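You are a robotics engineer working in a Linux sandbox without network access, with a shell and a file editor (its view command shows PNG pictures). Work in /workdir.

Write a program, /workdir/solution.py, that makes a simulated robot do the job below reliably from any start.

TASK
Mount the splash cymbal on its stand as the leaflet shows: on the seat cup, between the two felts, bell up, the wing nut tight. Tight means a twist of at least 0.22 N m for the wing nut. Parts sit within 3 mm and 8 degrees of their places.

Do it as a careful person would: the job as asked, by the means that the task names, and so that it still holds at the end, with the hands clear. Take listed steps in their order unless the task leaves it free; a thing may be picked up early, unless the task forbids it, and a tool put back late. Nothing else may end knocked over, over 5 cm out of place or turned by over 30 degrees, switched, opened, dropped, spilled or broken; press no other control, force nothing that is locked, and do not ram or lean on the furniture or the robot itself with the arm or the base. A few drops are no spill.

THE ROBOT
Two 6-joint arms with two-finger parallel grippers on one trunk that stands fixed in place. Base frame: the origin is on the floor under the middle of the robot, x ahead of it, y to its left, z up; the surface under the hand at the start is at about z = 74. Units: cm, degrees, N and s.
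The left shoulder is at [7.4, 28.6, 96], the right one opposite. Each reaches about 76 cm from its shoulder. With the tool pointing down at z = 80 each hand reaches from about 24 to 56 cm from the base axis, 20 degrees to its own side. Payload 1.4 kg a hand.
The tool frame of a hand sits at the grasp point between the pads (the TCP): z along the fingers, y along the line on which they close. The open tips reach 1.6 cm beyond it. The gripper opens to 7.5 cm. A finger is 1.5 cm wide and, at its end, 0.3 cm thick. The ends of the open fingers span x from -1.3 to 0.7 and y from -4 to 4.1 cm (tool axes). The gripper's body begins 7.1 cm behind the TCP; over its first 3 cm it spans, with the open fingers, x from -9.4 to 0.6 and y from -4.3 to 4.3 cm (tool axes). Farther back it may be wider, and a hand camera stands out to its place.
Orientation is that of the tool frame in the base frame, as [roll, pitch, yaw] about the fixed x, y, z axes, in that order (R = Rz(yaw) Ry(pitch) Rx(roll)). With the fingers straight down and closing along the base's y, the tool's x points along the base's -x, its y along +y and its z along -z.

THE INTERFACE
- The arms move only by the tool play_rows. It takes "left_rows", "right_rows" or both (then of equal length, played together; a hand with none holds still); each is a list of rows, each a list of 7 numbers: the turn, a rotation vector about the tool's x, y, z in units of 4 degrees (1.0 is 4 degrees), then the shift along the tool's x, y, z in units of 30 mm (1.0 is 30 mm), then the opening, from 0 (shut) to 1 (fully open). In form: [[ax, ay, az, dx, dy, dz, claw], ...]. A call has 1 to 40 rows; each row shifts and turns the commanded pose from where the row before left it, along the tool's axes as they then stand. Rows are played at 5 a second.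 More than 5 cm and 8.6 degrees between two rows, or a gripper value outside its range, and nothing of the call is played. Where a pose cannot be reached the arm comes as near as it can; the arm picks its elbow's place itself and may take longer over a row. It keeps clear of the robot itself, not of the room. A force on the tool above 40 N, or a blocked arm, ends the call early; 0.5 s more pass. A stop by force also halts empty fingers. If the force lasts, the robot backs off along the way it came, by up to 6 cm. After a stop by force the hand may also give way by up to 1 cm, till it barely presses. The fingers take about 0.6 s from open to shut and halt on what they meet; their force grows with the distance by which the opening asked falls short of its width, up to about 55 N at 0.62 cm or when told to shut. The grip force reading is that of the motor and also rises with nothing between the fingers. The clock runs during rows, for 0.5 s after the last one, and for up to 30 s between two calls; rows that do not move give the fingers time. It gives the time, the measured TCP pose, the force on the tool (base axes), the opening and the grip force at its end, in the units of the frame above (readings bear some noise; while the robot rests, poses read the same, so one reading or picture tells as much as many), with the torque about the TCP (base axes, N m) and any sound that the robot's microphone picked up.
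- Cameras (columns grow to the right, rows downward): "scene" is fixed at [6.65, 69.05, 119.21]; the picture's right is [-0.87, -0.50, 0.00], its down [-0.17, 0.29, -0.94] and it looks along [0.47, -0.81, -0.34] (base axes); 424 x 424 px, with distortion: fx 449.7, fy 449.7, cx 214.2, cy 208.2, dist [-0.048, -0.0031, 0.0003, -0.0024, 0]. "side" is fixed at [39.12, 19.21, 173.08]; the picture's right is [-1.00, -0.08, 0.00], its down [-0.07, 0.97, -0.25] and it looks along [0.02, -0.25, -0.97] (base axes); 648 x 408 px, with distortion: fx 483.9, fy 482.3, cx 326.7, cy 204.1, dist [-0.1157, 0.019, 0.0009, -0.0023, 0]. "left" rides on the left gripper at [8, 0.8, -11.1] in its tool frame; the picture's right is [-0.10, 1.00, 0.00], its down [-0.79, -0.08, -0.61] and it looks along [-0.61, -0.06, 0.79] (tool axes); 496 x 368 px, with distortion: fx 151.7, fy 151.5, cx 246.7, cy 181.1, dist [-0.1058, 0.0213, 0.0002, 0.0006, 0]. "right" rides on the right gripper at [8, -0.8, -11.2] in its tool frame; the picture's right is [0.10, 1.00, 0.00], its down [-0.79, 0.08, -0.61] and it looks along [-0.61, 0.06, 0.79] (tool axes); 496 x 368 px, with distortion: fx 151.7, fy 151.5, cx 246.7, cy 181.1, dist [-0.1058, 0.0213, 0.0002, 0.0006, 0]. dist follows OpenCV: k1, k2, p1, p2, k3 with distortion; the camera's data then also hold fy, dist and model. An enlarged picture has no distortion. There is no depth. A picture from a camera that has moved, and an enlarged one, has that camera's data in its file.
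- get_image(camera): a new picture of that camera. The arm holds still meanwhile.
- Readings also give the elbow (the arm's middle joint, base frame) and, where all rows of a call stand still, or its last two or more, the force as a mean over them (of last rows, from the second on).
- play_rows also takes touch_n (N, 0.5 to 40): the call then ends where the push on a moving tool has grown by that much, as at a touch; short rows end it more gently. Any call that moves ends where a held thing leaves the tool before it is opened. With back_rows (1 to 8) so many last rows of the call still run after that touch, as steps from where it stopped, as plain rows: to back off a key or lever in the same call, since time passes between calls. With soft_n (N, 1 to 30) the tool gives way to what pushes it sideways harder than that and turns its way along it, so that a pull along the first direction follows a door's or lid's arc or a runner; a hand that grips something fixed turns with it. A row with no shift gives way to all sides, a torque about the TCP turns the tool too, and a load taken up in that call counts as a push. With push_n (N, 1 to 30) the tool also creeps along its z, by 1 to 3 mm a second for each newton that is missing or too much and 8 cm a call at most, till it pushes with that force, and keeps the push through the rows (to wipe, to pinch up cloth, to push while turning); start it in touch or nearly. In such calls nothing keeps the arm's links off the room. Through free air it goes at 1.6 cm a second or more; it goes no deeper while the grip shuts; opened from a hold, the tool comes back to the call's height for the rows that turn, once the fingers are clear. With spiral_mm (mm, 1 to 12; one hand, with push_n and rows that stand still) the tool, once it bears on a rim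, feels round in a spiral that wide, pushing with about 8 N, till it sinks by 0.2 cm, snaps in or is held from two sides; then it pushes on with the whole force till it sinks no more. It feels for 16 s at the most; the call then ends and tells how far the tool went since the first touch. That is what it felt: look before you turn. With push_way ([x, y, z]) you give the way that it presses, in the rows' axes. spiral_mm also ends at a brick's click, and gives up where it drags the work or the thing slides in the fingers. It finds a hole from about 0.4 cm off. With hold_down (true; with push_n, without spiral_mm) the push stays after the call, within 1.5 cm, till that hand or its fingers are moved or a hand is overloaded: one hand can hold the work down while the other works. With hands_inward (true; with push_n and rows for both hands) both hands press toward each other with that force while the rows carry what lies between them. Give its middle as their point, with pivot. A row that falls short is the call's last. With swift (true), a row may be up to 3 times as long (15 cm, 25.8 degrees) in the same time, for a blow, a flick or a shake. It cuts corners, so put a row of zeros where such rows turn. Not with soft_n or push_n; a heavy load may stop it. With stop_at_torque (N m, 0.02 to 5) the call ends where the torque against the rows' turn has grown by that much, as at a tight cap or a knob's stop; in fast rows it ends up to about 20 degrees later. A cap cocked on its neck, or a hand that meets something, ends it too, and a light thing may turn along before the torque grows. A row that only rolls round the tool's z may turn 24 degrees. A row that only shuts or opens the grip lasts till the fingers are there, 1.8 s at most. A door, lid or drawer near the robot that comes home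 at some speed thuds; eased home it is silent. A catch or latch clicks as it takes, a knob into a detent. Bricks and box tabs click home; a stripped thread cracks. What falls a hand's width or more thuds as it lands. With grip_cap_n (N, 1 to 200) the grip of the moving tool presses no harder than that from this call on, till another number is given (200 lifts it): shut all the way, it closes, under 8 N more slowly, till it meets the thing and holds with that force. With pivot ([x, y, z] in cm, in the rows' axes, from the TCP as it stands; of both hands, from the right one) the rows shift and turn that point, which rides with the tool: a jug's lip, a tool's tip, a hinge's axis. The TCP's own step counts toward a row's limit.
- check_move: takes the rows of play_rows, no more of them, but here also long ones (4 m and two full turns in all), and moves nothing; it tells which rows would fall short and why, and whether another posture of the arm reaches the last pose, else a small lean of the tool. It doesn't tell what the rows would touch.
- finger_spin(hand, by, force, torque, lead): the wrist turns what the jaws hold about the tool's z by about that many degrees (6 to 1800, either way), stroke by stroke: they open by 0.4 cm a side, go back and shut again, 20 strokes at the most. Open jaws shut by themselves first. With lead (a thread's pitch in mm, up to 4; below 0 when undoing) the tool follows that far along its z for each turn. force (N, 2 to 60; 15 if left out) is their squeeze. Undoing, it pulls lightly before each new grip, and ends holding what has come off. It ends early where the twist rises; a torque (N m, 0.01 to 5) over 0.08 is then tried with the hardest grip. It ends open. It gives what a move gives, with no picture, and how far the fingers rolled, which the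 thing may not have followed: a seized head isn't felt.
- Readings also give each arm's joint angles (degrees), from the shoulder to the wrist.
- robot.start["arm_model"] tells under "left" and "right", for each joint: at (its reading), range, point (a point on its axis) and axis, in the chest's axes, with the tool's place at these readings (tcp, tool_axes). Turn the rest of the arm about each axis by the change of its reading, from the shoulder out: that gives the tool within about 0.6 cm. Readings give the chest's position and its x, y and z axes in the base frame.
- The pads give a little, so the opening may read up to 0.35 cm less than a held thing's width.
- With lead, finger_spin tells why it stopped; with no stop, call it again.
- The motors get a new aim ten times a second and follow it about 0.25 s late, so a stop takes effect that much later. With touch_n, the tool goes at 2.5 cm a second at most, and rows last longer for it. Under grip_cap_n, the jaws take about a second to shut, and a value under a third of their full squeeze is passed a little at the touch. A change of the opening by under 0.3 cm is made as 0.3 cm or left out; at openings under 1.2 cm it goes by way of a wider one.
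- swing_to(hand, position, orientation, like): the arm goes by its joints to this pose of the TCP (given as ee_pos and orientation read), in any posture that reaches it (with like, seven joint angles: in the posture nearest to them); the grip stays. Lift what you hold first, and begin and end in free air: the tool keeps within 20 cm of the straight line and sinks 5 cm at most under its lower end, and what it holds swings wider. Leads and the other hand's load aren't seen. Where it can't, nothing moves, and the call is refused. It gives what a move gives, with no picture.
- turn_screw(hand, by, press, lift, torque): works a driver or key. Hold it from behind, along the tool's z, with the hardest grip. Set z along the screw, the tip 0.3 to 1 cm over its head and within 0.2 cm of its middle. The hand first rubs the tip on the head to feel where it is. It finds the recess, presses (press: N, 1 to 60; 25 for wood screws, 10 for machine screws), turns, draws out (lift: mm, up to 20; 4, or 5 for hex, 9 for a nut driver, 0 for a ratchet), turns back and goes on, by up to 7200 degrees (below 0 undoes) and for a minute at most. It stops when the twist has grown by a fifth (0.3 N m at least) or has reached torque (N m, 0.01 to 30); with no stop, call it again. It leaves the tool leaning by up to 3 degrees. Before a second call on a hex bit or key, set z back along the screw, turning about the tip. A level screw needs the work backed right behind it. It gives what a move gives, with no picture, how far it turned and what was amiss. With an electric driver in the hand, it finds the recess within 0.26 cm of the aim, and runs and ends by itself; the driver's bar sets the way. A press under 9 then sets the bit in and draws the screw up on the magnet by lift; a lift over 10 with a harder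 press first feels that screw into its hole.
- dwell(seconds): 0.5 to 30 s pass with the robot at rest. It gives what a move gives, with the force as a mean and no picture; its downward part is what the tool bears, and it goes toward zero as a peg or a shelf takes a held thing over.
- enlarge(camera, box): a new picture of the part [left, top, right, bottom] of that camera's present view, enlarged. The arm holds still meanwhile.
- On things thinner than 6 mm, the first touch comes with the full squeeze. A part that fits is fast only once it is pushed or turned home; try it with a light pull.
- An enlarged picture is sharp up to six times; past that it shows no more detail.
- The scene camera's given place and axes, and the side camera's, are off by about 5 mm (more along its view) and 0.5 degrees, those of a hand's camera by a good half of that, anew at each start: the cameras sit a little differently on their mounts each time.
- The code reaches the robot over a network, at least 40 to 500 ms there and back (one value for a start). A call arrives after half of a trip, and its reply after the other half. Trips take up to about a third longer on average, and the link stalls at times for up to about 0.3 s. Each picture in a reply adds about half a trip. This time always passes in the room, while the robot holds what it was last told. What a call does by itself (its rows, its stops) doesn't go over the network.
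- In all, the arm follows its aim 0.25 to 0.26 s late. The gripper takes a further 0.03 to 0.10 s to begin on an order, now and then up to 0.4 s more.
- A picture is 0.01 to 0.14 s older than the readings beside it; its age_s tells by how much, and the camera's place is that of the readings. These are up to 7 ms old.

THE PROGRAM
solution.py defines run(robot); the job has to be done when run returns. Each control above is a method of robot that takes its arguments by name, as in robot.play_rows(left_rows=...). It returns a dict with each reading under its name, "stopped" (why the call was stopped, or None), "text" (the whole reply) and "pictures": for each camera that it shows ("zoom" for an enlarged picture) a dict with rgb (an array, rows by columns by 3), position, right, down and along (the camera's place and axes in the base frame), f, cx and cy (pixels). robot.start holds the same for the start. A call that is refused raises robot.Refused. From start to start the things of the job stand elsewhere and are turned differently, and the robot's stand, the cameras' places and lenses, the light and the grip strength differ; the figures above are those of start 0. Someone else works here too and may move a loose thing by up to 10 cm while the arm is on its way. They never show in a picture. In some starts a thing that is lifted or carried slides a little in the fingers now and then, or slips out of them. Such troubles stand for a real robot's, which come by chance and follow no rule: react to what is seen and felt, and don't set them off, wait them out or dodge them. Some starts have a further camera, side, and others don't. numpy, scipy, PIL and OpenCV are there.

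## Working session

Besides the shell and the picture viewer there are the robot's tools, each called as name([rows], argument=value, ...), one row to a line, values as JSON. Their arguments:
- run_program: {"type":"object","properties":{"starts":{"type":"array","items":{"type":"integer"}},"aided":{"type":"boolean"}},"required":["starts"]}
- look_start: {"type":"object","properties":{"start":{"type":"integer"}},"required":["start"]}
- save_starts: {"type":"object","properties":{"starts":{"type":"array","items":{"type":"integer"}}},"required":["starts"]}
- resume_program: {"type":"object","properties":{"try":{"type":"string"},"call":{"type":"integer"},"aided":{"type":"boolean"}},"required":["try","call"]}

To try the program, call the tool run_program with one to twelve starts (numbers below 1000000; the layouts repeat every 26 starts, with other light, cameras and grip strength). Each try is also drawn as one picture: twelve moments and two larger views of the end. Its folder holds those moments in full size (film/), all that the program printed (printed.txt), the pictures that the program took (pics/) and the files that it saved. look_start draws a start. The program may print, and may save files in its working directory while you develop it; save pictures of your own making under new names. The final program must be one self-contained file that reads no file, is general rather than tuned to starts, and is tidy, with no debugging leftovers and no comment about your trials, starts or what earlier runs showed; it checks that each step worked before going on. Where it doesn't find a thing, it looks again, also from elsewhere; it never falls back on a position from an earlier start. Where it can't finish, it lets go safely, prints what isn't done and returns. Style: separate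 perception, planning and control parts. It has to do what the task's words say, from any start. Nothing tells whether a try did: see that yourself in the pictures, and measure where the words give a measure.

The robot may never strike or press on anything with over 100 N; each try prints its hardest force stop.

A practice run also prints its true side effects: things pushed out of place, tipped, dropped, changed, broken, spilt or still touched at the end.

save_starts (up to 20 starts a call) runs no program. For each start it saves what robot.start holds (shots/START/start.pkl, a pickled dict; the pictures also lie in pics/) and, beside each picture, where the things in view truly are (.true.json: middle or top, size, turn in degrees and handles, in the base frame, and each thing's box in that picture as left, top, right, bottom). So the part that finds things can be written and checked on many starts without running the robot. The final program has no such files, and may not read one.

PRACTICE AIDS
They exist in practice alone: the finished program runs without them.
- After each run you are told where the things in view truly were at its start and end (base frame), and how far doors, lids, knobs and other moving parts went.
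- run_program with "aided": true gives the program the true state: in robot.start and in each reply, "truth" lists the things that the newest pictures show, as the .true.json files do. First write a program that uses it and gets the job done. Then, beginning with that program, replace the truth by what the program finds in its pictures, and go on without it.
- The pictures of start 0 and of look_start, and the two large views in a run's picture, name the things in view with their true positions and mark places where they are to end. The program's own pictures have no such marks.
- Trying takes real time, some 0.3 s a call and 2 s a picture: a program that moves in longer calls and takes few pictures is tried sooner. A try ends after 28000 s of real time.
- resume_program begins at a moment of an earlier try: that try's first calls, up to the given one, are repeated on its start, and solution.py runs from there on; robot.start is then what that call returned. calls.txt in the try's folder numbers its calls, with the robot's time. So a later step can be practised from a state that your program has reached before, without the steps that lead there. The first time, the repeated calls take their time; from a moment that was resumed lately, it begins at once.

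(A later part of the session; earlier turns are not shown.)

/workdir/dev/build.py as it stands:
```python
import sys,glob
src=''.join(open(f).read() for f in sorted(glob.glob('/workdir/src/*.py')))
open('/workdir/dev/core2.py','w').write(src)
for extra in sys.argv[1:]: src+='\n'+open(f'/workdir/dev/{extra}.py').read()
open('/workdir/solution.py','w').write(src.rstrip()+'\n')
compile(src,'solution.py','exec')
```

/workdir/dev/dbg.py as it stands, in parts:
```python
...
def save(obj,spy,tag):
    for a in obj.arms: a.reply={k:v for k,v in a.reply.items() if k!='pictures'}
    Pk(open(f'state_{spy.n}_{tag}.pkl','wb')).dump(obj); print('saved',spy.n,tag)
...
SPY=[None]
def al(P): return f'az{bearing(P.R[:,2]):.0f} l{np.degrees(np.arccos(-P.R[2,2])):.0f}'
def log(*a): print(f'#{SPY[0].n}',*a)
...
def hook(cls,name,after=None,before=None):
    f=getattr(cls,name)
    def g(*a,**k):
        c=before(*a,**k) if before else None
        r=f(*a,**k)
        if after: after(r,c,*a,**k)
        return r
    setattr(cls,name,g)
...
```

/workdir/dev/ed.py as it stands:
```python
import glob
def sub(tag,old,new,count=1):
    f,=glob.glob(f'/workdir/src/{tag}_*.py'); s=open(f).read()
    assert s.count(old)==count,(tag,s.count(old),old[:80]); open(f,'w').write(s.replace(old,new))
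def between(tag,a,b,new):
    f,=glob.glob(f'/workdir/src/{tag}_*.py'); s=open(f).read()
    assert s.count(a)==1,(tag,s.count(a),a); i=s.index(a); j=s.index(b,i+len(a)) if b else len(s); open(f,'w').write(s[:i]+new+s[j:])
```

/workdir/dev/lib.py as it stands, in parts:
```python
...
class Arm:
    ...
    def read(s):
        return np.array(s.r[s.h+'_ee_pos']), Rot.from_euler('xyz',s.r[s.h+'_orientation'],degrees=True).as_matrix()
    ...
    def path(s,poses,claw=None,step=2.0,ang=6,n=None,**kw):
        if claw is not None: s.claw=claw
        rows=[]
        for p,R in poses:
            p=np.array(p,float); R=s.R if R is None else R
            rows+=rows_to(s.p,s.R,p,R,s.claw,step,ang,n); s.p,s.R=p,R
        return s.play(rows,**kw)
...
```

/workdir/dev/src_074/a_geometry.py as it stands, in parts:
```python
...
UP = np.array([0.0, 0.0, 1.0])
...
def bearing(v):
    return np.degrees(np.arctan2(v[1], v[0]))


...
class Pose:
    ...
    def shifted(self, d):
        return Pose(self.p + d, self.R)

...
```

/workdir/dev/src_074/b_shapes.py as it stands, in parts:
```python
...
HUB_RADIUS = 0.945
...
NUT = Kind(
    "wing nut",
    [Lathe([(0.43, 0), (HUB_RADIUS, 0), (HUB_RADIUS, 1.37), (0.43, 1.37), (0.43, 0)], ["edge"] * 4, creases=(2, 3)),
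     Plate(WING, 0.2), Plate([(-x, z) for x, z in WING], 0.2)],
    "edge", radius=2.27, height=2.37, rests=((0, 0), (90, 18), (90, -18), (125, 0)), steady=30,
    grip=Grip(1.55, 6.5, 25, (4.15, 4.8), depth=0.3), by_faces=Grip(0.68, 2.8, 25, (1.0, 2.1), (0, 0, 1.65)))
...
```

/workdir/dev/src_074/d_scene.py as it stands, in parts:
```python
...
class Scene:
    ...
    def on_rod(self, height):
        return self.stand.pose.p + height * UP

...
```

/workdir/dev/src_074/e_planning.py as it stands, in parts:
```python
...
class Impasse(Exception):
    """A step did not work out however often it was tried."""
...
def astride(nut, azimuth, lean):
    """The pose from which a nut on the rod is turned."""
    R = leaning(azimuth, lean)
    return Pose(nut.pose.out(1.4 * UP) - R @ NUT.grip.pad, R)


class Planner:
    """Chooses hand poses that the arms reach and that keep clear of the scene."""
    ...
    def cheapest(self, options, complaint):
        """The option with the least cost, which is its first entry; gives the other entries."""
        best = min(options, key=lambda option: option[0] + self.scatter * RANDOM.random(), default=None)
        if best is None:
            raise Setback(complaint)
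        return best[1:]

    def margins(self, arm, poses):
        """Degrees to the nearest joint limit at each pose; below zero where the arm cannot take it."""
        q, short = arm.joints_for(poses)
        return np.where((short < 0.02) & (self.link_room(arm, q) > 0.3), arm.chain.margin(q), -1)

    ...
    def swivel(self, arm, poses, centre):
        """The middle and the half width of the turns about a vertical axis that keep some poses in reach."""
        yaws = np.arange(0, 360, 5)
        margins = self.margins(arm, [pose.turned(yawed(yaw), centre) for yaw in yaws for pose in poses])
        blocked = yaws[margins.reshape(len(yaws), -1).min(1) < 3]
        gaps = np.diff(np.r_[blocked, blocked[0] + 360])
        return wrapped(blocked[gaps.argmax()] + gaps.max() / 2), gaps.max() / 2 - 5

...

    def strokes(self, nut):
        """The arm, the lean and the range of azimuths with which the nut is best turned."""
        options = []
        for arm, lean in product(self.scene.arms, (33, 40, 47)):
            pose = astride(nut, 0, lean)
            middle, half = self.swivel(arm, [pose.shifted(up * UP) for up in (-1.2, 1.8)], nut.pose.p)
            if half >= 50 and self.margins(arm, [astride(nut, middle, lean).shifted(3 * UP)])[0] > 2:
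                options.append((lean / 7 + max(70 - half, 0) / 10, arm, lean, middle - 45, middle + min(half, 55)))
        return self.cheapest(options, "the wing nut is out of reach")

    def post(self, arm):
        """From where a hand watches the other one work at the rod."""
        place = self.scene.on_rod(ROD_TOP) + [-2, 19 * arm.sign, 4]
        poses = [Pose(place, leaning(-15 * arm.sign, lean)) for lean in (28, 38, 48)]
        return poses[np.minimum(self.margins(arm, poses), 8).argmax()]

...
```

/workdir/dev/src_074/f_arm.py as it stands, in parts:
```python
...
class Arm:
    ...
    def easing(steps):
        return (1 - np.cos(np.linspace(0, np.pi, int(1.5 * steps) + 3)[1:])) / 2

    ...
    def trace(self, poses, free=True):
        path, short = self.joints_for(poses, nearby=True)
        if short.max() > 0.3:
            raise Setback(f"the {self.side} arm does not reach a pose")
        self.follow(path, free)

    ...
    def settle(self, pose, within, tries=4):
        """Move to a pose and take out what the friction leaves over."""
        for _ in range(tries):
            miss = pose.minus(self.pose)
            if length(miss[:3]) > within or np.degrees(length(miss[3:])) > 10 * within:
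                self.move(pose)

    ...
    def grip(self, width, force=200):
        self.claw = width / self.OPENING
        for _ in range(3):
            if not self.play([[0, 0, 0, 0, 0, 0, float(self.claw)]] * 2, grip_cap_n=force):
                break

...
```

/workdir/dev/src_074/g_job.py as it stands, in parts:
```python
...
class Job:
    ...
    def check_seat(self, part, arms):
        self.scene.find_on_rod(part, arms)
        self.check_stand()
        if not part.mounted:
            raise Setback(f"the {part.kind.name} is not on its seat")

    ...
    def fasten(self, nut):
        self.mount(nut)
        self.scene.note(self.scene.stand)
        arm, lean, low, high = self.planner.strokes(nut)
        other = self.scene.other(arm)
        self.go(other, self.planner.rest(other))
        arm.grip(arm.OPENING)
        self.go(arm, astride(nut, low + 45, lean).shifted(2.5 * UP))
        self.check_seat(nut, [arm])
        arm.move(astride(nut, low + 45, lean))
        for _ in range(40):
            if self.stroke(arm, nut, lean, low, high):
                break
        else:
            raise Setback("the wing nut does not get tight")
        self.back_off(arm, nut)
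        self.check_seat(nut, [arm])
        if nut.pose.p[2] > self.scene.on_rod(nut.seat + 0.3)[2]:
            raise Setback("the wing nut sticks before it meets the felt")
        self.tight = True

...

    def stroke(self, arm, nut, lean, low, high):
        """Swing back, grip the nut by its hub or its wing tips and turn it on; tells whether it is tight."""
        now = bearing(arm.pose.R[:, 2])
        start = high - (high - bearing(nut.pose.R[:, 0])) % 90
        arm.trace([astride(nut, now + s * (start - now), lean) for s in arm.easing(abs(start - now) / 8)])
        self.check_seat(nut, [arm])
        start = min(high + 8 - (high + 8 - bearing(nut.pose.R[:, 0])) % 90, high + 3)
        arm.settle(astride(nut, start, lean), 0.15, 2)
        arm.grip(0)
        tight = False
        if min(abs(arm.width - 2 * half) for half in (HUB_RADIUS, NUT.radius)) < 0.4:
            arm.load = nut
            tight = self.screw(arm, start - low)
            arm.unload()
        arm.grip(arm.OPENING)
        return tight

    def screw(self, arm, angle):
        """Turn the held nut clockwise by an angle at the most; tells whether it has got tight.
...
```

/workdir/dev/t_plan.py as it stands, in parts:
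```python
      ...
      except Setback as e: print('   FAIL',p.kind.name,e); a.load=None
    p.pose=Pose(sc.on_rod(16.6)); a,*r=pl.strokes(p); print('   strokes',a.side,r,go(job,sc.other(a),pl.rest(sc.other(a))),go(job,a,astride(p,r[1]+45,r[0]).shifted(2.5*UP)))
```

```bash
cd /workdir && for d in runs/07[123]_start*; do echo "$(basename $d): $(grep ' screw ' $d/log.txt | tail -2 | sed -E 's/.*screw (.) (True|False) (az[-0-9]+) l[0-9]+ -> (az[-0-9]+) l[0-9]+ w ([0-9.]+) T (\[[^]]*\]).*/\1 \3>\4 w\5 \6/' | tr '\n' '|') nut $(grep 'gauge wing' $d/log.txt | tail -1 | sed -E 's/.*truth [^y]*(y[-0-9.]+).*/\1/')"; done | sed 's/  */ /g'
```

```text
071_start142: l az13>az-76 w4.45 [0.04 0.01 0.08 0.02 0.07 0.02 0.03]|l az14>az-58 w1.7 [-0.03 0.08 0.03 0.14 0.26 0.4 0.44 0.48]| nut y150.0
071_start156: r az79>az-12 w1.76 [0.04 0.04 0.06 0.06 0.08 0.07 0.07 0.07]|r az80>az57 w4.45 [0.11 0.15 0.52]| nut y-36.0
071_start157: r az76>az-14 w1.77 [-0.04 0.07 0.06 -0.01 0.05 0.01 0.05 0.07]|r az76>az47 w4.45 [-0.04 0.28 0.34 0.43 0.52]| nut y-43.0
071_start158: l az12>az-77 w4.46 [-0.03 0.08 0.05 0.05 0.04 0.04 0.09]|l az12>az-72 w1.68 [0.01 0. 0.11 0.15 0.02 0.31 0.37 0.43 0.5 ]| nut y-46.0
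071_start159: l az11>az-79 w4.45 [-0.01 0.01 0.11 0.04 0.03 0.02 0.02 0.03]|l az12>az-60 w1.68 [-0.02 0.1 0.15 0.06 0.27 0.37 0.36 0.48]| nut y-36.0
071_start160: l az13>az-76 w4.46 [ 0. -0.01 0.04 0.04 0.05 0.05 0.08]|l az14>az-53 w1.66 [ 0. 0.08 0.12 -0.05 0.38 0.3 0.48]| nut y-28.0
071_start161: l az13>az-79 w4.46 [-0.05 0.06 0.06 0.02 0.01 0.02 0.03 0.06]|l az10>az-64 w1.68 [-0.03 0.03 0.11 0.15 0.06 0.33 0.47]| nut y-38.0
071_start162: r az96>az6 w1.77 [-0.01 0.04 0.04 0.08 0.06 0.08 0.04]|r az96>az60 w4.44 [0.05 0.13 0.32 0.4 0.46]| nut y-29.0
071_start163: l az12>az-77 w4.45 [0.05 0.1 0.09 0.07 0.01 0.03 0.03 0.05]|l az16>az-59 w1.68 [-0.05 0.08 0.16 0.02 0.19 0.37 0.41 0.5 ]| nut y-33.0
071_start164: l az11>az-81 w4.44 [0.03 0. 0.04 0.08 0.04 0.08 0. 0. ]|l az7>az-55 w1.68 [0.03 0.19 0.04 0.16 0.3 0.42 0.46]| nut y150.0
071_start165: l az15>az-74 w4.45 [0.07 0.09 0.05 0.06 0.06 0.07 0.03 0.03]|l az16>az-60 w1.67 [-0.03 0.08 0.15 0.17 -0.04 0.4 0.41 0.47]| nut y-36.0
071_start166: r az80>az-10 w1.77 [-0.03 -0.03 0.04 0.08 0.03 0.03 0.04 0.02]|r az81>az48 w4.46 [0.01 0.16 0.32 0.35 0.46]| nut y138.0
072_start167: r az74>az-17 w1.79 [0.04 0.01 0.08 0.06 0.07 0.02 0.14 0.1 ]|r az77>az47 w4.45 [0.03 0.13 0.35 0.46]| nut y-46.0
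072_start168: l az14>az-77 w4.46 [-0.07 0.07 0.04 0.01 0.08 0.08 0.02 0.04]|l az14>az-51 w1.66 [0.03 0.12 0.1 0.13 0.29 0.42 0.48]| nut y155.0
072_start182: r az80>az-11 w1.76 [0.01 0.04 0.09 0.04 0.05 0.05 0.08 0.1 ]|r az77>az51 w4.45 [0.02 0.22 0.37 0.45]| nut y-38.0
072_start183: r az79>az-11 w1.78 [0.01 0.09 0.02 0.06 0.04 0.03 0.1 0.18]|r az79>az57 w4.46 [0.12 0.18 0.54]| nut y-34.0
072_start189: l az15>az-76 w4.46 [0.01 0.11 0.05 0.04 0.04 0.06 0. 0.07]|l az13>az-57 w1.67 [-0.01 0.1 0.06 0.2 0.28 0.36 0.44 0.47]| nut y-31.0
072_start191: l az16>az-74 w4.47 [-0.01 0.08 0.06 0.04 0.05 0.06 0.05 0.01]|l az15>az-64 w1.68 [-0.03 0.09 0.15 0.17 0.01 0.29 0.39 0.68]| nut y-39.0
073_start184: l az13>az-78 w4.45 [-0.02 0.05 0.06 0.06 0.06 0.05 0.03 0.07]|l az11>az-75 w1.7 [ 0.01 0.02 0.08 -0.01 0.16 0.29 0.43 0.41 0.48]| nut y-46.0
073_start185: l az10>az-79 w4.45 [0.03 0.05 0.08 0.04 0. 0.09 0.06 0.02]|l az11>az-57 w1.68 [-0.03 0.12 0.17 0.01 0.3 0.4 0.44 0.47]| nut y-33.0
073_start186: l az11>az-77 w4.46 [-0.03 0.04 0.06 0.01 0.04 0.02 0.03]|l az15>az-56 w1.68 [-0.08 0.07 0.16 -0.04 0.28 0.33 0.38 0.47]| nut y-31.0
073_start187: l az9>az-79 w4.44 [ 0. -0.03 0.03 0.04 0.02 0.04 0.06]|l az11>az-55 w1.68 [-0.02 0.05 0.3 0.18 -0.02 0.28 0.47]| nut y-29.0
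073_start188: r az94>az5 w1.76 [-0.01 0.05 0.06 0.08 0.04 0.07 0.08]|r az98>az69 w4.45 [0.02 0.21 0.26 0.45]| nut y-24.0
073_start190: l az8>az-82 w4.45 [0.03 0.08 0.07 0.07 0.07 0.02 0.05 0.03]|l az8>az-63 w1.68 [0. 0.09 0.18 0.02 0.27 0.4 0.43 0.51]| nut y144.0
073_start192: r az81>az-10 w1.76 [-0.03 0.05 0.03 0.05 0.04 0.05 0.08 0.07]|r az84>az55 w4.45 [-0.01 0.14 0.35 0.45]| nut y143.0
073_start193: r az72>az-17 w1.78 [-0.01 0.06 0.03 0.01 0.09 0.01 0.14]|r az77>az54 w4.44 [0.04 0.35 0.33 0.56]| nut y-38.0
073_start194: l az12>az-77 w4.44 [-0.04 0.06 0.05 0.07 0.04 0.06 0.02]|l az15>az-58 w1.68 [-0.02 0.08 0.21 0.09 0.21 0.35 0.39 0.47]| nut y150.0
073_start208: r az79>az-11 w1.77 [-0.02 0.07 0.07 0.06 0.04 0.03 0.04 0.06]|r az79>az48 w4.45 [-0.05 0.29 0.26 0.33 0.45]| nut y-41.0
073_start209: r az75>az-15 w1.78 [ 0. 0.06 0.05 0.05 -0.01 0.08 0.09 0.07]|r az76>az46 w4.43 [0.01 0.24 0.33 0.44 0.62]| nut y-45.0
073_start217: l az17>az-73 w4.47 [-0.03 0.06 0.07 0.08 0.04 0.07 0.06 0.03]|l az17>az-64 w1.68 [-0.02 0.08 0.11 0.21 0.01 0.37 0.39 0.42 0.45]| nut y-39.0
```

```bash
cd /workdir && python3 - <<'E'
import sys; sys.path.insert(0,'dev')
from ed import *
between('e','    def strokes(self, nut):','    def post(self, arm):','''    def strokes(self, nut):
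        """The arm and the lean with which the nut is best turned, and the middle and half width of their swivel.

        The swivel has to span a quarter turn and the way by which the fingers may slip round the hub.
        """
        options = []
        for arm, lean in product(self.scene.arms, (33, 40, 47)):
            pose = astride(nut, 0, lean)
            middle, half = self.swivel(arm, [pose.shifted(up * UP) for up in (-1.2, 1.8)], nut.pose.p)
            if half >= 50 and self.margins(arm, [astride(nut, middle, lean).shifted(3 * UP)])[0] > 2:
                cost = lean / 7 + max(70 - half, 0) / 10 + max(62 - half, 0) / 3
                options.append((cost, arm, lean, middle, min(half, 68)))
        return self.cheapest(options, "the wing nut is out of reach")

''')
sub('g','''        arm, lean, low, high = self.planner.strokes(nut)
''','''        arm, lean, middle, half = self.planner.strokes(nut)
''')
sub('g','astride(nut, low + 45, lean)','astride(nut, middle, lean)',2)
sub('g','self.stroke(arm, nut, lean, low, high)','self.stroke(arm, nut, lean, middle, half)')
between('g','    def stroke(self, arm','        arm.grip(0)\n','''    def stroke(self, arm, nut, lean, middle, half):
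        """Swing back, grip the nut by its hub or its wing tips and turn it on; tells whether it is tight.

        A stroke keeps to the middle of the swivel unless it would then be too short to drive the wings.
        """
        now, high = bearing(arm.pose.R[:, 2]), middle + half
        start = high - (high - bearing(nut.pose.R[:, 0])) % 90
        arm.trace([astride(nut, now + s * (start - now), lean) for s in arm.easing(abs(start - now) / 8)])
        self.check_seat(nut, [arm])
        start = min(high + 6 - (high + 6 - bearing(nut.pose.R[:, 0])) % 90, high)
        end = np.clip(start - 65, middle - half, middle - 45)
        arm.settle(astride(nut, start, lean), 0.15, 2)
''')
sub('g','''min(abs(arm.width - 2 * half) for half in (HUB_RADIUS, NUT.radius))''','''min(abs(arm.width - 2 * radius) for radius in (HUB_RADIUS, NUT.radius))''')
sub('g','self.screw(arm, start - low)','self.screw(arm, start - end)')
s=open('dev/t_plan.py').read().replace('astride(p,r[1]+45,r[0])','astride(p,r[1],r[0])'); open('dev/t_plan.py','w').write(s)
E
python3 dev/build.py dbg && nproc && (for k in 13 14 15 16 17 18 19 20 21 22 23 24; do echo $k; done | xargs -P 4 -I{} sh -c 'OMP_NUM_THREADS=1 python3 dev/t_plan.py {} > /tmp/plan_{}.txt 2>&1'); for k in 13 14 15 16 17 18 19 20 21 22 23 24; do cat /tmp/plan_$k.txt; done | sed 's/np.float64//g' | cut -c1-190
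```

```text
2
start 13 [40.   2.  74.9] [array([29.3, 22.4]), array([30.3, 22.4])] 6
   seat cup  right az 30 lean 32 m 37 room 3.4 4.3s -> az 42 lean 32 72.5 [2 c0.0 0.2s][2 c0.0 0.5s][2 c0.0 0.3s][0 c0.0 0.1s] gap 6.3
   felt      right az 30 lean 32 m 30 room 3.0 4.4s -> az 45 lean 32 75.0 [0 c0.0 0.1s][3 c0.0 0.6s][2 c0.0 0.2s][0 c0.0 0.1s] gap 6.1
   cymbal    left az -60 lean 85 m 13 room 4.0 0.4s -> az -80 lean 85 25.0 [1 c0.0 0.2s][1 c0.0 0.3s][2 c0.0 0.2s][0 c0.0 0.1s] gap 5.8
   felt      right az 20 lean 32 m 35 room 4.7 3.5s -> az 45 lean 32 75.0 [1 c0.0 0.2s][1 c0.0 0.1s][2 c0.0 0.2s][0 c0.0 0.2s] gap 6.1
   wing nut  right az 66 lean 32 m 33 room 7.2 1.8s -> az 94 lean 32 72.5 [0 c0.0 0.1s][2 c0.0 0.2s][2 c0.0 0.3s][0 c0.0 0.1s] gap 8.6
   strokes right [33, (42.5), 68] [2 c0.0 0.2s] [2 c0.0 0.3s]
start 14 [45.  -3.  74.9] [array([26.8, 22.4]), array([25.3, 22.4])] 6
   seat cup  right az 20 lean 32 m 36 room 2.5 4.1s -> az 35 lean 32 70.0 [1 c0.0 0.2s][2 c0.0 0.4s][2 c0.0 0.3s][0 c0.0 0.1s] gap 7.0
   felt      right az 20 lean 32 m 29 room 2.3 3.9s -> az 35 lean 32 75.0 [0 c0.0 0.1s][3 c0.0 0.5s][2 c0.0 0.2s][0 c0.0 0.1s] gap 7.0
   cymbal    left az -60 lean 85 m 14 room 4.0 0.6s -> az -70 lean 85 35.0 [1 c0.0 0.2s][1 c0.0 0.2s][2 c0.0 0.2s][0 c0.0 0.1s] gap 5.8
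   felt      right az 10 lean 32 m 31 room 5.1 3.1s -> az 35 lean 32 75.0 [2 c0.0 0.3s][1 c0.0 0.1s][2 c0.0 0.2s][0 c0.0 0.2s] gap 7.0
   wing nut  right az 25 lean 32 m 36 room 5.1 1.8s -> az 83 lean 32 72.5 [0 c0.0 0.1s][2 c0.0 0.2s][2 c0.0 0.3s][0 c0.0 0.1s] gap 7.8
   strokes right [33, (35.0), 68] [1 c0.0 0.2s] [2 c0.0 0.3s]
start 15 [50.   7.  74.9] [array([19.2, 22.4]), array([22.8, 22.4])] 6
   seat cup  right az 30 lean 39 m 33 room 1.5 4.4s -> az 40 lean 39 30.0 [1 c0.0 0.2s][2 c0.0 0.5s][2 c0.0 0.3s][0 c0.0 0.1s] gap 7.1
   felt      right az 30 lean 39 m 22 room 1.9 4.0s -> az 40 lean 39 35.0 [0 c0.0 0.1s][3 c0.0 0.6s][2 c0.0 0.2s][0 c0.0 0.1s] gap 6.8
   cymbal    left az -50 lean 85 m 19 room 4.1 0.8s -> az -60 lean 85 30.0 [1 c0.0 0.2s][1 c0.0 0.2s][2 c0.0 0.2s][0 c0.0 0.1s] gap 5.9
   felt      right az 20 lean 39 m 27 room 4.7 3.1s -> az 40 lean 39 35.0 [2 c0.0 0.3s][1 c0.0 0.1s][2 c0.0 0.2s][0 c0.0 0.1s] gap 6.8
   wing nut  right az 25 lean 50 m 36 room 7.1 2.0s -> az 85 lean 50 50.0 [0 c0.0 0.1s][2 c0.0 0.5s][2 c0.0 0.3s][0 c0.0 0.1s] gap 9.4
   strokes left [33, (-27.5), (67.5)] [1 c0.0 0.2s] [2 c0.0 0.2s]
start 16 [50.   7.  74.9] [array([19.2, 22.4]), array([22.8, 22.4])] 6
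   seat cup  right az 30 lean 39 m 31 room 2.8 4.3s -> az 40 lean 39 30.0 [1 c0.0 0.2s][2 c0.0 0.4s][2 c0.0 0.4s][0 c0.0 0.1s] gap 7.1
   felt      right az 30 lean 39 m 22 room 1.9 4.1s -> az 40 lean 39 35.0 [0 c0.0 0.1s][3 c0.0 0.5s][2 c0.0 0.2s][0 c0.0 0.1s] gap 6.8
   cymbal    left az -50 lean 85 m 19 room 4.1 0.6s -> az -60 lean 85 30.0 [1 c0.0 0.2s][1 c0.0 0.2s][2 c0.0 0.2s][0 c0.0 0.1s] gap 5.9
   felt      right az 20 lean 39 m 28 room 4.4 3.3s -> az 40 lean 39 35.0 [2 c0.0 0.2s][1 c0.0 0.2s][2 c0.0 0.2s][0 c0.0 0.1s] gap 6.8
   wing nut  right az 25 lean 50 m 36 room 7.1 2.0s -> az 85 lean 50 50.0 [0 c0.0 0.1s][2 c0.0 0.4s][2 c0.0 0.3s][0 c0.0 0.1s] gap 9.4
   strokes left [33, (-27.5), (67.5)] [1 c0.0 0.2s] [2 c0.0 0.2s]
start 17 [45.   2.  74.9] [array([25.6, 22.4]), array([26.6, 22.4])] 6
   seat cup  right az 30 lean 32 m 35 room 3.7 4.6s -> az 40 lean 32 60.0 [1 c0.0 0.1s][2 c0.0 0.3s][2 c0.0 0.4s][0 c0.0 0.2s] gap 6.6
   felt      right az 20 lean 32 m 27 room 2.0 4.4s -> az 40 lean 32 65.0 [0 c0.0 0.1s][3 c0.0 0.6s][2 c0.0 0.2s][0 c0.0 0.1s] gap 6.1
   cymbal    left az -60 lean 85 m 15 room 4.0 0.6s -> az -70 lean 85 30.0 [1 c0.0 0.2s][1 c0.0 0.2s][2 c0.0 0.2s][0 c0.0 0.2s] gap 5.9
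   felt      right az 10 lean 32 m 30 room 2.7 3.7s -> az 40 lean 32 65.0 [2 c0.0 0.3s][1 c0.0 0.1s][2 c0.0 0.2s][0 c0.0 0.1s] gap 6.1
   wing nut  right az 86 lean 32 m 30 room 7.6 2.0s -> az 89 lean 32 62.5 [0 c0.0 0.1s][2 c0.0 0.5s][2 c0.0 0.2s][0 c0.0 0.1s] gap 8.4
   strokes left [33, (-35.0), 68] [1 c0.0 0.2s] [2 c0.0 0.3s]
start 18 [45.  -3.  74.9] [array([26.8, 22.4]), array([25.3, 22.4])] 6
   seat cup  right az 20 lean 32 m 36 room 4.0 4.3s -> az 35 lean 32 70.0 [1 c0.0 0.2s][2 c0.0 0.5s][2 c0.0 0.2s][0 c0.0 0.2s] gap 7.0
   felt      right az 20 lean 32 m 29 room 2.2 4.1s -> az 35 lean 32 75.0 [0 c0.0 0.1s][3 c0.0 0.6s][2 c0.0 0.2s][0 c0.0 0.2s] gap 7.0
   cymbal    left az -60 lean 85 m 14 room 4.0 0.6s -> az -70 lean 85 35.0 [1 c0.0 0.2s][1 c0.0 0.2s][2 c0.0 0.2s][0 c0.0 0.1s] gap 5.8
   felt      right az 10 lean 32 m 32 room 2.6 3.5s -> az 35 lean 32 75.0 [2 c0.0 0.3s][1 c0.0 0.2s][2 c0.0 0.3s][0 c0.0 0.1s] gap 7.0
   wing nut  right az -22 lean 32 m 36 room 7.8 2.0s -> az 85 lean 32 72.5 [0 c0.0 0.1s][2 c0.0 0.2s][2 c0.0 0.6s][0 c0.0 0.2s] gap 8.3
   strokes right [33, (35.0), 68] [1 c0.0 0.2s] [2 c0.0 0.3s]
start 19 [40.   2.  74.9] [array([29.3, 22.4]), array([30.3, 22.4])] 6
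   seat cup  right az 30 lean 32 m 37 room 3.8 4.6s -> az 42 lean 32 72.5 [2 c0.0 0.3s][2 c0.0 0.4s][2 c0.0 0.3s][0 c0.0 0.1s] gap 6.3
   felt      right az 30 lean 32 m 31 room 2.3 4.4s -> az 45 lean 32 75.0 [0 c0.0 0.1s][3 c0.0 0.4s][2 c0.0 0.2s][0 c0.0 0.1s] gap 6.1
   cymbal    left az -60 lean 85 m 13 room 4.0 0.6s -> az -80 lean 85 25.0 [1 c0.0 0.2s][1 c0.0 0.2s][2 c0.0 0.2s][0 c0.0 0.1s] gap 5.8
   felt      right az 20 lean 32 m 35 room 4.4 4.0s -> az 45 lean 32 75.0 [1 c0.0 0.2s][1 c0.0 0.1s][2 c0.0 0.3s][0 c0.0 0.1s] gap 6.1
   wing nut  right az 26 lean 32 m 30 room 6.3 2.1s -> az 94 lean 32 72.5 [0 c0.0 0.1s][2 c0.0 0.2s][2 c0.0 0.3s][0 c0.0 0.1s] gap 8.6
   strokes right [33, (42.5), 68] [2 c0.0 0.3s] [2 c0.0 0.3s]
start 20 [50.  12.  74.9] [array([16.4, 22.4]), array([22.8, 22.4])] 6
   seat cup  right az 40 lean 45 m 30 room 3.6 4.5s -> az 42 lean 45 27.5 [1 c0.0 0.1s][2 c0.0 0.4s][2 c0.0 0.4s][0 c0.0 0.1s] gap 6.6
   felt      right az 10 lean 45 m 21 room 2.1 3.5s -> az 45 lean 45 30.0 [0 c0.0 0.1s][2 c0.0 0.4s][2 c0.0 0.2s][0 c0.0 0.1s] gap 6.1
   cymbal    left az -40 lean 85 m 18 room 4.2 0.6s -> az -58 lean 85 27.5 [1 c0.0 0.2s][1 c0.0 0.2s][2 c0.0 0.3s][0 c0.0 0.2s] gap 5.9
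   felt      right az 20 lean 45 m 28 room 4.1 4.4s -> az 45 lean 45 30.0 [1 c0.0 0.2s][1 c0.0 0.2s][2 c0.0 0.2s][0 c0.0 0.1s] gap 6.1
   wing nut  left az 25 lean 39 m 7 room 5.6 2.8s -> az 28 lean 39 72.5 [1 c0.0 0.2s][3 c1.0 1.3s][2 c0.0 0.5s][1 c0.0 0.3s] gap 4.2
   strokes left [33, (-22.5), 68] [1 c0.0 0.2s] [1 c0.0 0.2s]
start 21 [45.   2.  74.9] [array([25.6, 22.4]), array([26.6, 22.4])] 6
   seat cup  right az 30 lean 32 m 35 room 3.2 5.0s -> az 40 lean 32 60.0 [1 c0.0 0.2s][2 c0.0 0.4s][2 c0.0 0.3s][0 c0.0 0.1s] gap 6.6
   felt      right az 40 lean 32 m 28 room 1.6 4.2s -> az 40 lean 32 65.0 [0 c0.0 0.1s][3 c0.0 0.4s][2 c0.0 0.3s][0 c0.0 0.1s] gap 6.1
   cymbal    left az -60 lean 85 m 15 room 4.0 0.6s -> az -73 lean 85 27.5 [1 c0.0 0.2s][1 c0.0 0.2s][2 c0.0 0.2s][0 c0.0 0.1s] gap 5.9
   felt      right az 10 lean 32 m 30 room 3.4 3.7s -> az 40 lean 32 65.0 [2 c0.0 0.3s][1 c0.0 0.1s][2 c0.0 0.2s][0 c0.0 0.1s] gap 6.1
   wing nut  right az 24 lean 32 m 36 room 5.7 2.2s -> az 92 lean 32 62.5 [0 c0.0 0.1s][2 c0.0 0.2s][2 c0.0 0.3s][0 c0.0 0.1s] gap 8.6
   strokes left [33, (-35.0), 68] [1 c0.0 0.1s] [2 c0.0 0.1s]
start 22 [45.  -3.  74.9] [array([26.8, 22.4]), array([25.3, 22.4])] 6
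   seat cup  right az 20 lean 32 m 35 room 2.6 4.2s -> az 35 lean 32 70.0 [1 c0.0 0.2s][2 c0.0 0.5s][2 c0.0 0.3s][0 c0.0 0.1s] gap 7.0
   felt      right az 20 lean 32 m 28 room 2.0 3.9s -> az 35 lean 32 75.0 [0 c0.0 0.2s][3 c0.0 0.7s][2 c0.0 0.2s][0 c0.0 0.1s] gap 7.0
   cymbal    left az -60 lean 85 m 14 room 4.0 0.6s -> az -70 lean 85 35.0 [1 c0.0 0.2s][1 c0.0 0.2s][2 c0.0 0.2s][0 c0.0 0.1s] gap 5.8
   felt      right az 10 lean 32 m 31 room 3.2 3.4s -> az 35 lean 32 75.0 [2 c0.0 0.3s][1 c0.0 0.1s][2 c0.0 0.2s][0 c0.0 0.1s] gap 7.0
   wing nut  right az -29 lean 32 m 35 room 7.5 1.8s -> az 83 lean 32 72.5 [0 c0.0 0.1s][2 c0.0 0.4s][2 c0.0 0.5s][0 c0.0 0.1s] gap 8.0
   strokes right [33, (35.0), 68] [1 c0.0 0.2s] [2 c0.0 0.3s]
start 23 [40.  -8.  74.9] [array([30.9, 22.4]), array([27. , 22.4])] 6
   seat cup  right az 70 lean 32 m 38 room 5.0 4.0s -> az 32 lean 32 82.5 [1 c0.0 0.2s][2 c0.0 0.3s][3 c0.0 0.4s][0 c0.0 0.1s] gap 7.4
   felt      right az 10 lean 32 m 34 room 2.5 4.1s -> az 32 lean 32 87.5 [0 c0.0 0.1s][3 c0.0 0.7s][2 c0.0 0.3s][0 c0.0 0.1s] gap 7.4
   cymbal    left az -70 lean 85 m 11 room 1.4 0.6s -> az -78 lean 85 32.5 [1 c0.0 0.2s][1 c0.0 0.2s][2 c0.0 0.2s][0 c0.0 0.1s] gap 5.8
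   felt      right az 0 lean 32 m 36 room 4.9 3.5s -> az 32 lean 32 87.5 [2 c0.0 0.3s][1 c0.0 0.1s][2 c0.1 0.3s][0 c0.0 0.1s] gap 7.4
   wing nut  right az 25 lean 32 m 24 room 5.1 1.9s -> az 83 lean 32 87.5 [0 c0.0 0.1s][2 c0.0 0.2s][2 c0.0 0.2s][0 c0.0 0.1s] gap 7.7
   strokes right [33, (32.5), 68] [1 c0.0 0.2s] [2 c0.0 0.1s]
start 24 [50.  -8.  74.9] [array([22.9, 22.4]), array([18.7, 22.4])] 6
   seat cup  right az 10 lean 32 m 35 room 2.7 4.1s -> az 25 lean 32 65.0 [1 c0.0 0.2s][2 c0.0 0.5s][2 c0.0 0.3s][0 c0.0 0.2s] gap 8.4
   felt      right az 10 lean 32 m 25 room 1.9 3.2s -> az 28 lean 32 67.5 [0 c0.0 0.1s][3 c0.0 0.7s][2 c0.0 0.3s][0 c0.0 0.1s] gap 8.1
   cymbal    left az -60 lean 85 m 20 room 4.0 0.8s -> az -35 lean 85 55.0 [1 c0.0 0.2s][1 c0.0 0.2s][2 c0.0 0.3s][0 c0.0 0.1s] gap 5.3
   felt      right az 0 lean 32 m 28 room 4.4 3.4s -> az 28 lean 32 67.5 [2 c0.0 0.3s][1 c0.0 0.1s][2 c0.0 0.2s][0 c0.0 0.2s] gap 8.1
   wing nut  right az 62 lean 32 m 31 room 7.0 2.1s -> az 75 lean 32 67.5 [0 c0.0 0.1s][2 c0.0 0.4s][2 c0.0 0.2s][0 c0.0 0.1s] gap 7.3
   strokes right [33, (25.0), 68] [1 c0.0 0.1s] [2 c0.0 0.1s]
```

```bash
cd /workdir && cat >> dev/dbg.py <<'E'
def _stroke(j,a,nut,*x):
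    if SAVE and nut.pose.p[2]<j.scene.on_rod(nut.seat+.12)[2]: j.args=(j.arms.index(a),*x); save(j,SPY[0],'stroke')
    STROKES[0]+=1
    if STROKES[0]>50: raise Impasse('dev cap')
STROKES=[0]
hook(Job,'stroke',None,_stroke)
def _route(f):
    def g(s,a,P):
        try: return f(s,a,P)
        except Setback as e: log('route failed',a.side,a.pose.p,al(a.pose),'->',P.p,al(P),a.width); raise
    return g
Planner.route=_route(Planner.route)
E
python3 dev/build.py dbg
```

```text
(no output)
```

run_program(starts=[16,20,21,24,2,1], aided=true)

```text
start 16: the program ran to its end; ended at 1029 s after 667 calls; force stops 0; side effects: none; picture: runs/076_start16/film.png
truly, at the start (base frame, cm): seat cup middle [45.5, -5.5, 76.7], turned -90.0 degrees; cymbal felt middle [55.0, -5.5, 75.5], turned -90.0 degrees; splash cymbal middle [50.0, 25.0, 80.4], turned -90.0 degrees; cymbal felt middle [53.9, -15.5, 75.5], turned -93.0 degrees; wing nut middle [45.0, -14.0, 76.1], turned -65.0 degrees; cymbal stand middle [50.0, 7.0, 83.3], turned -90.0 degrees; grey parts board middle [50.0, 7.0, 77.8], turned -90.0 degrees
truly, at the end (base frame, cm): seat cup middle [50.1, 6.9, 88.9], turned -74.0 degrees; cymbal felt middle [50.1, 6.9, 88.6], turned -77.0 degrees; splash cymbal middle [50.2, 6.9, 88.7], turned -94.0 degrees; cymbal felt middle [50.2, 6.8, 90.0], turned -70.0 degrees; wing nut middle [50.1, 6.9, 91.9], turned -40.0 degrees; cymbal stand middle [50.1, 6.9, 83.3], turned -91.0 degrees; grey parts board middle [50.0, 7.0, 77.8], turned -90.0 degrees
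The cymbal is mounted.

start 20: the program ran to its end; ended at 963 s after 660 calls; force stops 0; side effects: none; picture: runs/076_start20/film.png
truly, at the start (base frame, cm): seat cup middle [45.6, 1.1, 76.7], turned -52.0 degrees; cymbal felt middle [55.0, -0.5, 75.5], turned -90.0 degrees; splash cymbal middle [50.0, 30.0, 80.4], turned -90.0 degrees; cymbal felt middle [54.0, -9.0, 75.5], turned -90.0 degrees; wing nut middle [45.0, -9.0, 76.1], turned -65.0 degrees; cymbal stand middle [50.0, 12.0, 83.3], turned -90.0 degrees; grey parts board middle [50.0, 12.0, 77.8], turned -90.0 degrees
truly, at the end (base frame, cm): seat cup middle [50.1, 11.9, 88.9], turned -24.0 degrees; cymbal felt middle [50.1, 11.8, 88.6], turned -52.0 degrees; splash cymbal middle [50.1, 11.8, 88.7], turned -108.0 degrees; cymbal felt middle [50.1, 11.8, 90.0], turned -63.0 degrees; wing nut middle [50.0, 11.9, 91.9], turned -93.0 degrees; cymbal stand middle [50.0, 11.9, 83.3], turned -91.0 degrees; grey parts board middle [50.0, 12.0, 77.8], turned -90.0 degrees
Setback: the left arm has no clear way.
Setback: the left arm has no clear way.
Setback: the left arm has no clear way.
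The cymbal is mounted.

start 21: the program ran to its end; ended at 1069 s after 743 calls; force stops 0; side effects: none; picture: runs/076_start21/film.png
truly, at the start (base frame, cm): seat cup middle [40.5, -10.5, 76.7], turned -90.0 degrees; cymbal felt middle [49.2, -12.3, 75.5], turned 93.0 degrees; splash cymbal middle [45.0, 20.0, 80.4], turned -90.0 degrees; cymbal felt middle [49.0, -19.0, 75.5], turned -90.0 degrees; wing nut middle [42.7, -19.1, 75.8], turned 114.0 degrees; cymbal stand middle [45.0, 2.0, 83.3], turned -90.0 degrees; grey parts board middle [45.0, 2.0, 77.8], turned -90.0 degrees
truly, at the end (base frame, cm): seat cup middle [45.0, 1.9, 88.9], turned -67.0 degrees; cymbal felt middle [45.0, 1.9, 88.6], turned 48.0 degrees; splash cymbal middle [45.0, 1.8, 88.7], turned -102.0 degrees; cymbal felt middle [45.0, 1.8, 90.0], turned -60.0 degrees; wing nut middle [44.9, 2.0, 91.9], turned 141.0 degrees; address label middle [41.3, 69.0, 81.5], turned -90.0 degrees; label feeder middle [45.6, 69.0, 77.7], turned -90.0 degrees
   !! 26 ['heard: thud', 'stopped in row 10 (right hand): the held thing left the tool']
Setback: the seat cup left the fingers.
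> lost seat cup at [ 45.21 -13.28  94.35] w 0.61 from [ 40.95 -10.79  76.69] stand [45.48  1.85] now [44.6, -11.9, 76.7] yaw-79.0 tilt0
   !! 93 ['heard: thud', 'stopped in row 10 (right hand): the held thing left the tool']
Setback: the felt left the fingers.
> lost felt at [49.54 -5.65 93.25] w 1.48 from [ 49.77 -12.46  75.52] stand [45.37  1.75] now [50.0, -7.4, 75.5] yaw70.0 tilt0 [49.0, -19.0, 75.5] yaw-90.0 tilt0
The cymbal is mounted.

start 24: the program ran to its end; ended at 890 s after 645 calls; force stops 0; side effects: none; picture: runs/076_start24/film.png
truly, at the start (base frame, cm): seat cup middle [44.2, -20.8, 76.7], turned -116.0 degrees; cymbal felt middle [55.0, -20.5, 75.5], turned -90.0 degrees; splash cymbal middle [50.0, 10.0, 80.4], turned -90.0 degrees; cymbal felt middle [53.0, -28.3, 75.5], turned -173.0 degrees; wing nut middle [44.4, -28.2, 75.8], turned 152.0 degrees; cymbal stand middle [50.0, -8.0, 83.3], turned -90.0 degrees; grey parts board middle [50.0, -8.0, 77.8], turned -90.0 degrees
truly, at the end (base frame, cm): seat cup middle [50.2, -8.0, 88.9], turned -100.0 degrees; cymbal felt middle [50.3, -8.0, 88.6], turned -77.0 degrees; splash cymbal middle [50.3, -8.0, 88.7], turned -69.0 degrees; cymbal felt middle [50.3, -8.0, 90.0], turned -151.0 degrees; wing nut middle [50.1, -8.0, 91.9], turned 127.0 degrees; address label middle [46.3, 59.0, 81.5], turned -90.0 degrees; label feeder middle [50.6, 59.0, 77.7], turned -90.0 degrees; cymbal stand middle [50.1, -8.0, 83.3], turned -91.0 degrees; grey parts board middle [50.0, -8.0, 77.8], turned -90.0 degrees
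The cymbal is mounted.

start 2: the program ran to its end; ended at 1133 s after 668 calls; force stops 0; side effects: none; picture: runs/076_start2/film.png
truly, at the start (base frame, cm): seat cup middle [45.5, -10.5, 76.7], turned -90.0 degrees; cymbal felt middle [55.3, -8.7, 75.5], turned 7.0 degrees; splash cymbal middle [50.0, 20.0, 80.4], turned -90.0 degrees; cymbal felt middle [52.5, -18.6, 75.5], turned 59.0 degrees; wing nut middle [45.0, -19.0, 76.1], turned -65.0 degrees; cymbal stand middle [50.0, 2.0, 83.3], turned -90.0 degrees; grey parts board middle [50.0, 2.0, 77.8], turned -90.0 degrees
truly, at the end (base frame, cm): seat cup middle [50.0, 2.1, 88.9], turned -80.0 degrees; cymbal felt middle [50.0, 2.1, 88.6], turned 36.0 degrees; splash cymbal middle [50.1, 2.1, 88.7], turned -97.0 degrees; cymbal felt middle [50.0, 2.1, 90.0], turned 80.0 degrees; wing nut middle [49.9, 2.1, 91.9], turned -36.0 degrees; address label middle [46.3, 69.0, 81.5], turned -90.0 degrees
The cymbal is mounted.

start 1: the program ran to its end; ended at 874 s after 632 calls; force stops 0; side effects: none; picture: runs/076_start1/film.png
truly, at the start (base frame, cm): seat cup middle [45.5, -15.5, 76.7], turned -90.0 degrees; cymbal felt middle [55.1, -17.3, 75.5], turned 28.0 degrees; splash cymbal middle [50.0, 15.0, 80.4], turned -90.0 degrees; cymbal felt middle [54.0, -24.0, 75.5], turned -90.0 degrees; wing nut middle [45.0, -24.0, 76.1], turned -65.0 degrees; cymbal stand middle [50.0, -3.0, 83.3], turned -90.0 degrees; grey parts board middle [50.0, -3.0, 77.8], turned -90.0 degrees
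truly, at the end (base frame, cm): seat cup middle [50.2, -3.0, 88.9], turned -80.0 degrees; cymbal felt middle [50.3, -3.0, 88.6], turned 20.0 degrees; splash cymbal middle [50.3, -3.0, 88.7], turned -69.0 degrees; cymbal felt middle [50.3, -3.0, 90.0], turned -72.0 degrees; wing nut middle [50.1, -3.0, 91.9], turned -45.0 degrees; address label middle [46.3, 64.0, 81.5], turned -90.0 degrees; label feeder middle [50.6, 64.0, 77.7], turned -90.0 degrees
   !! 518 ['stopped in row 4 (right hand): the arm was blocked']
Setback: stopped in row 4 (right hand): the arm was blocked.
The cymbal is mounted.
```

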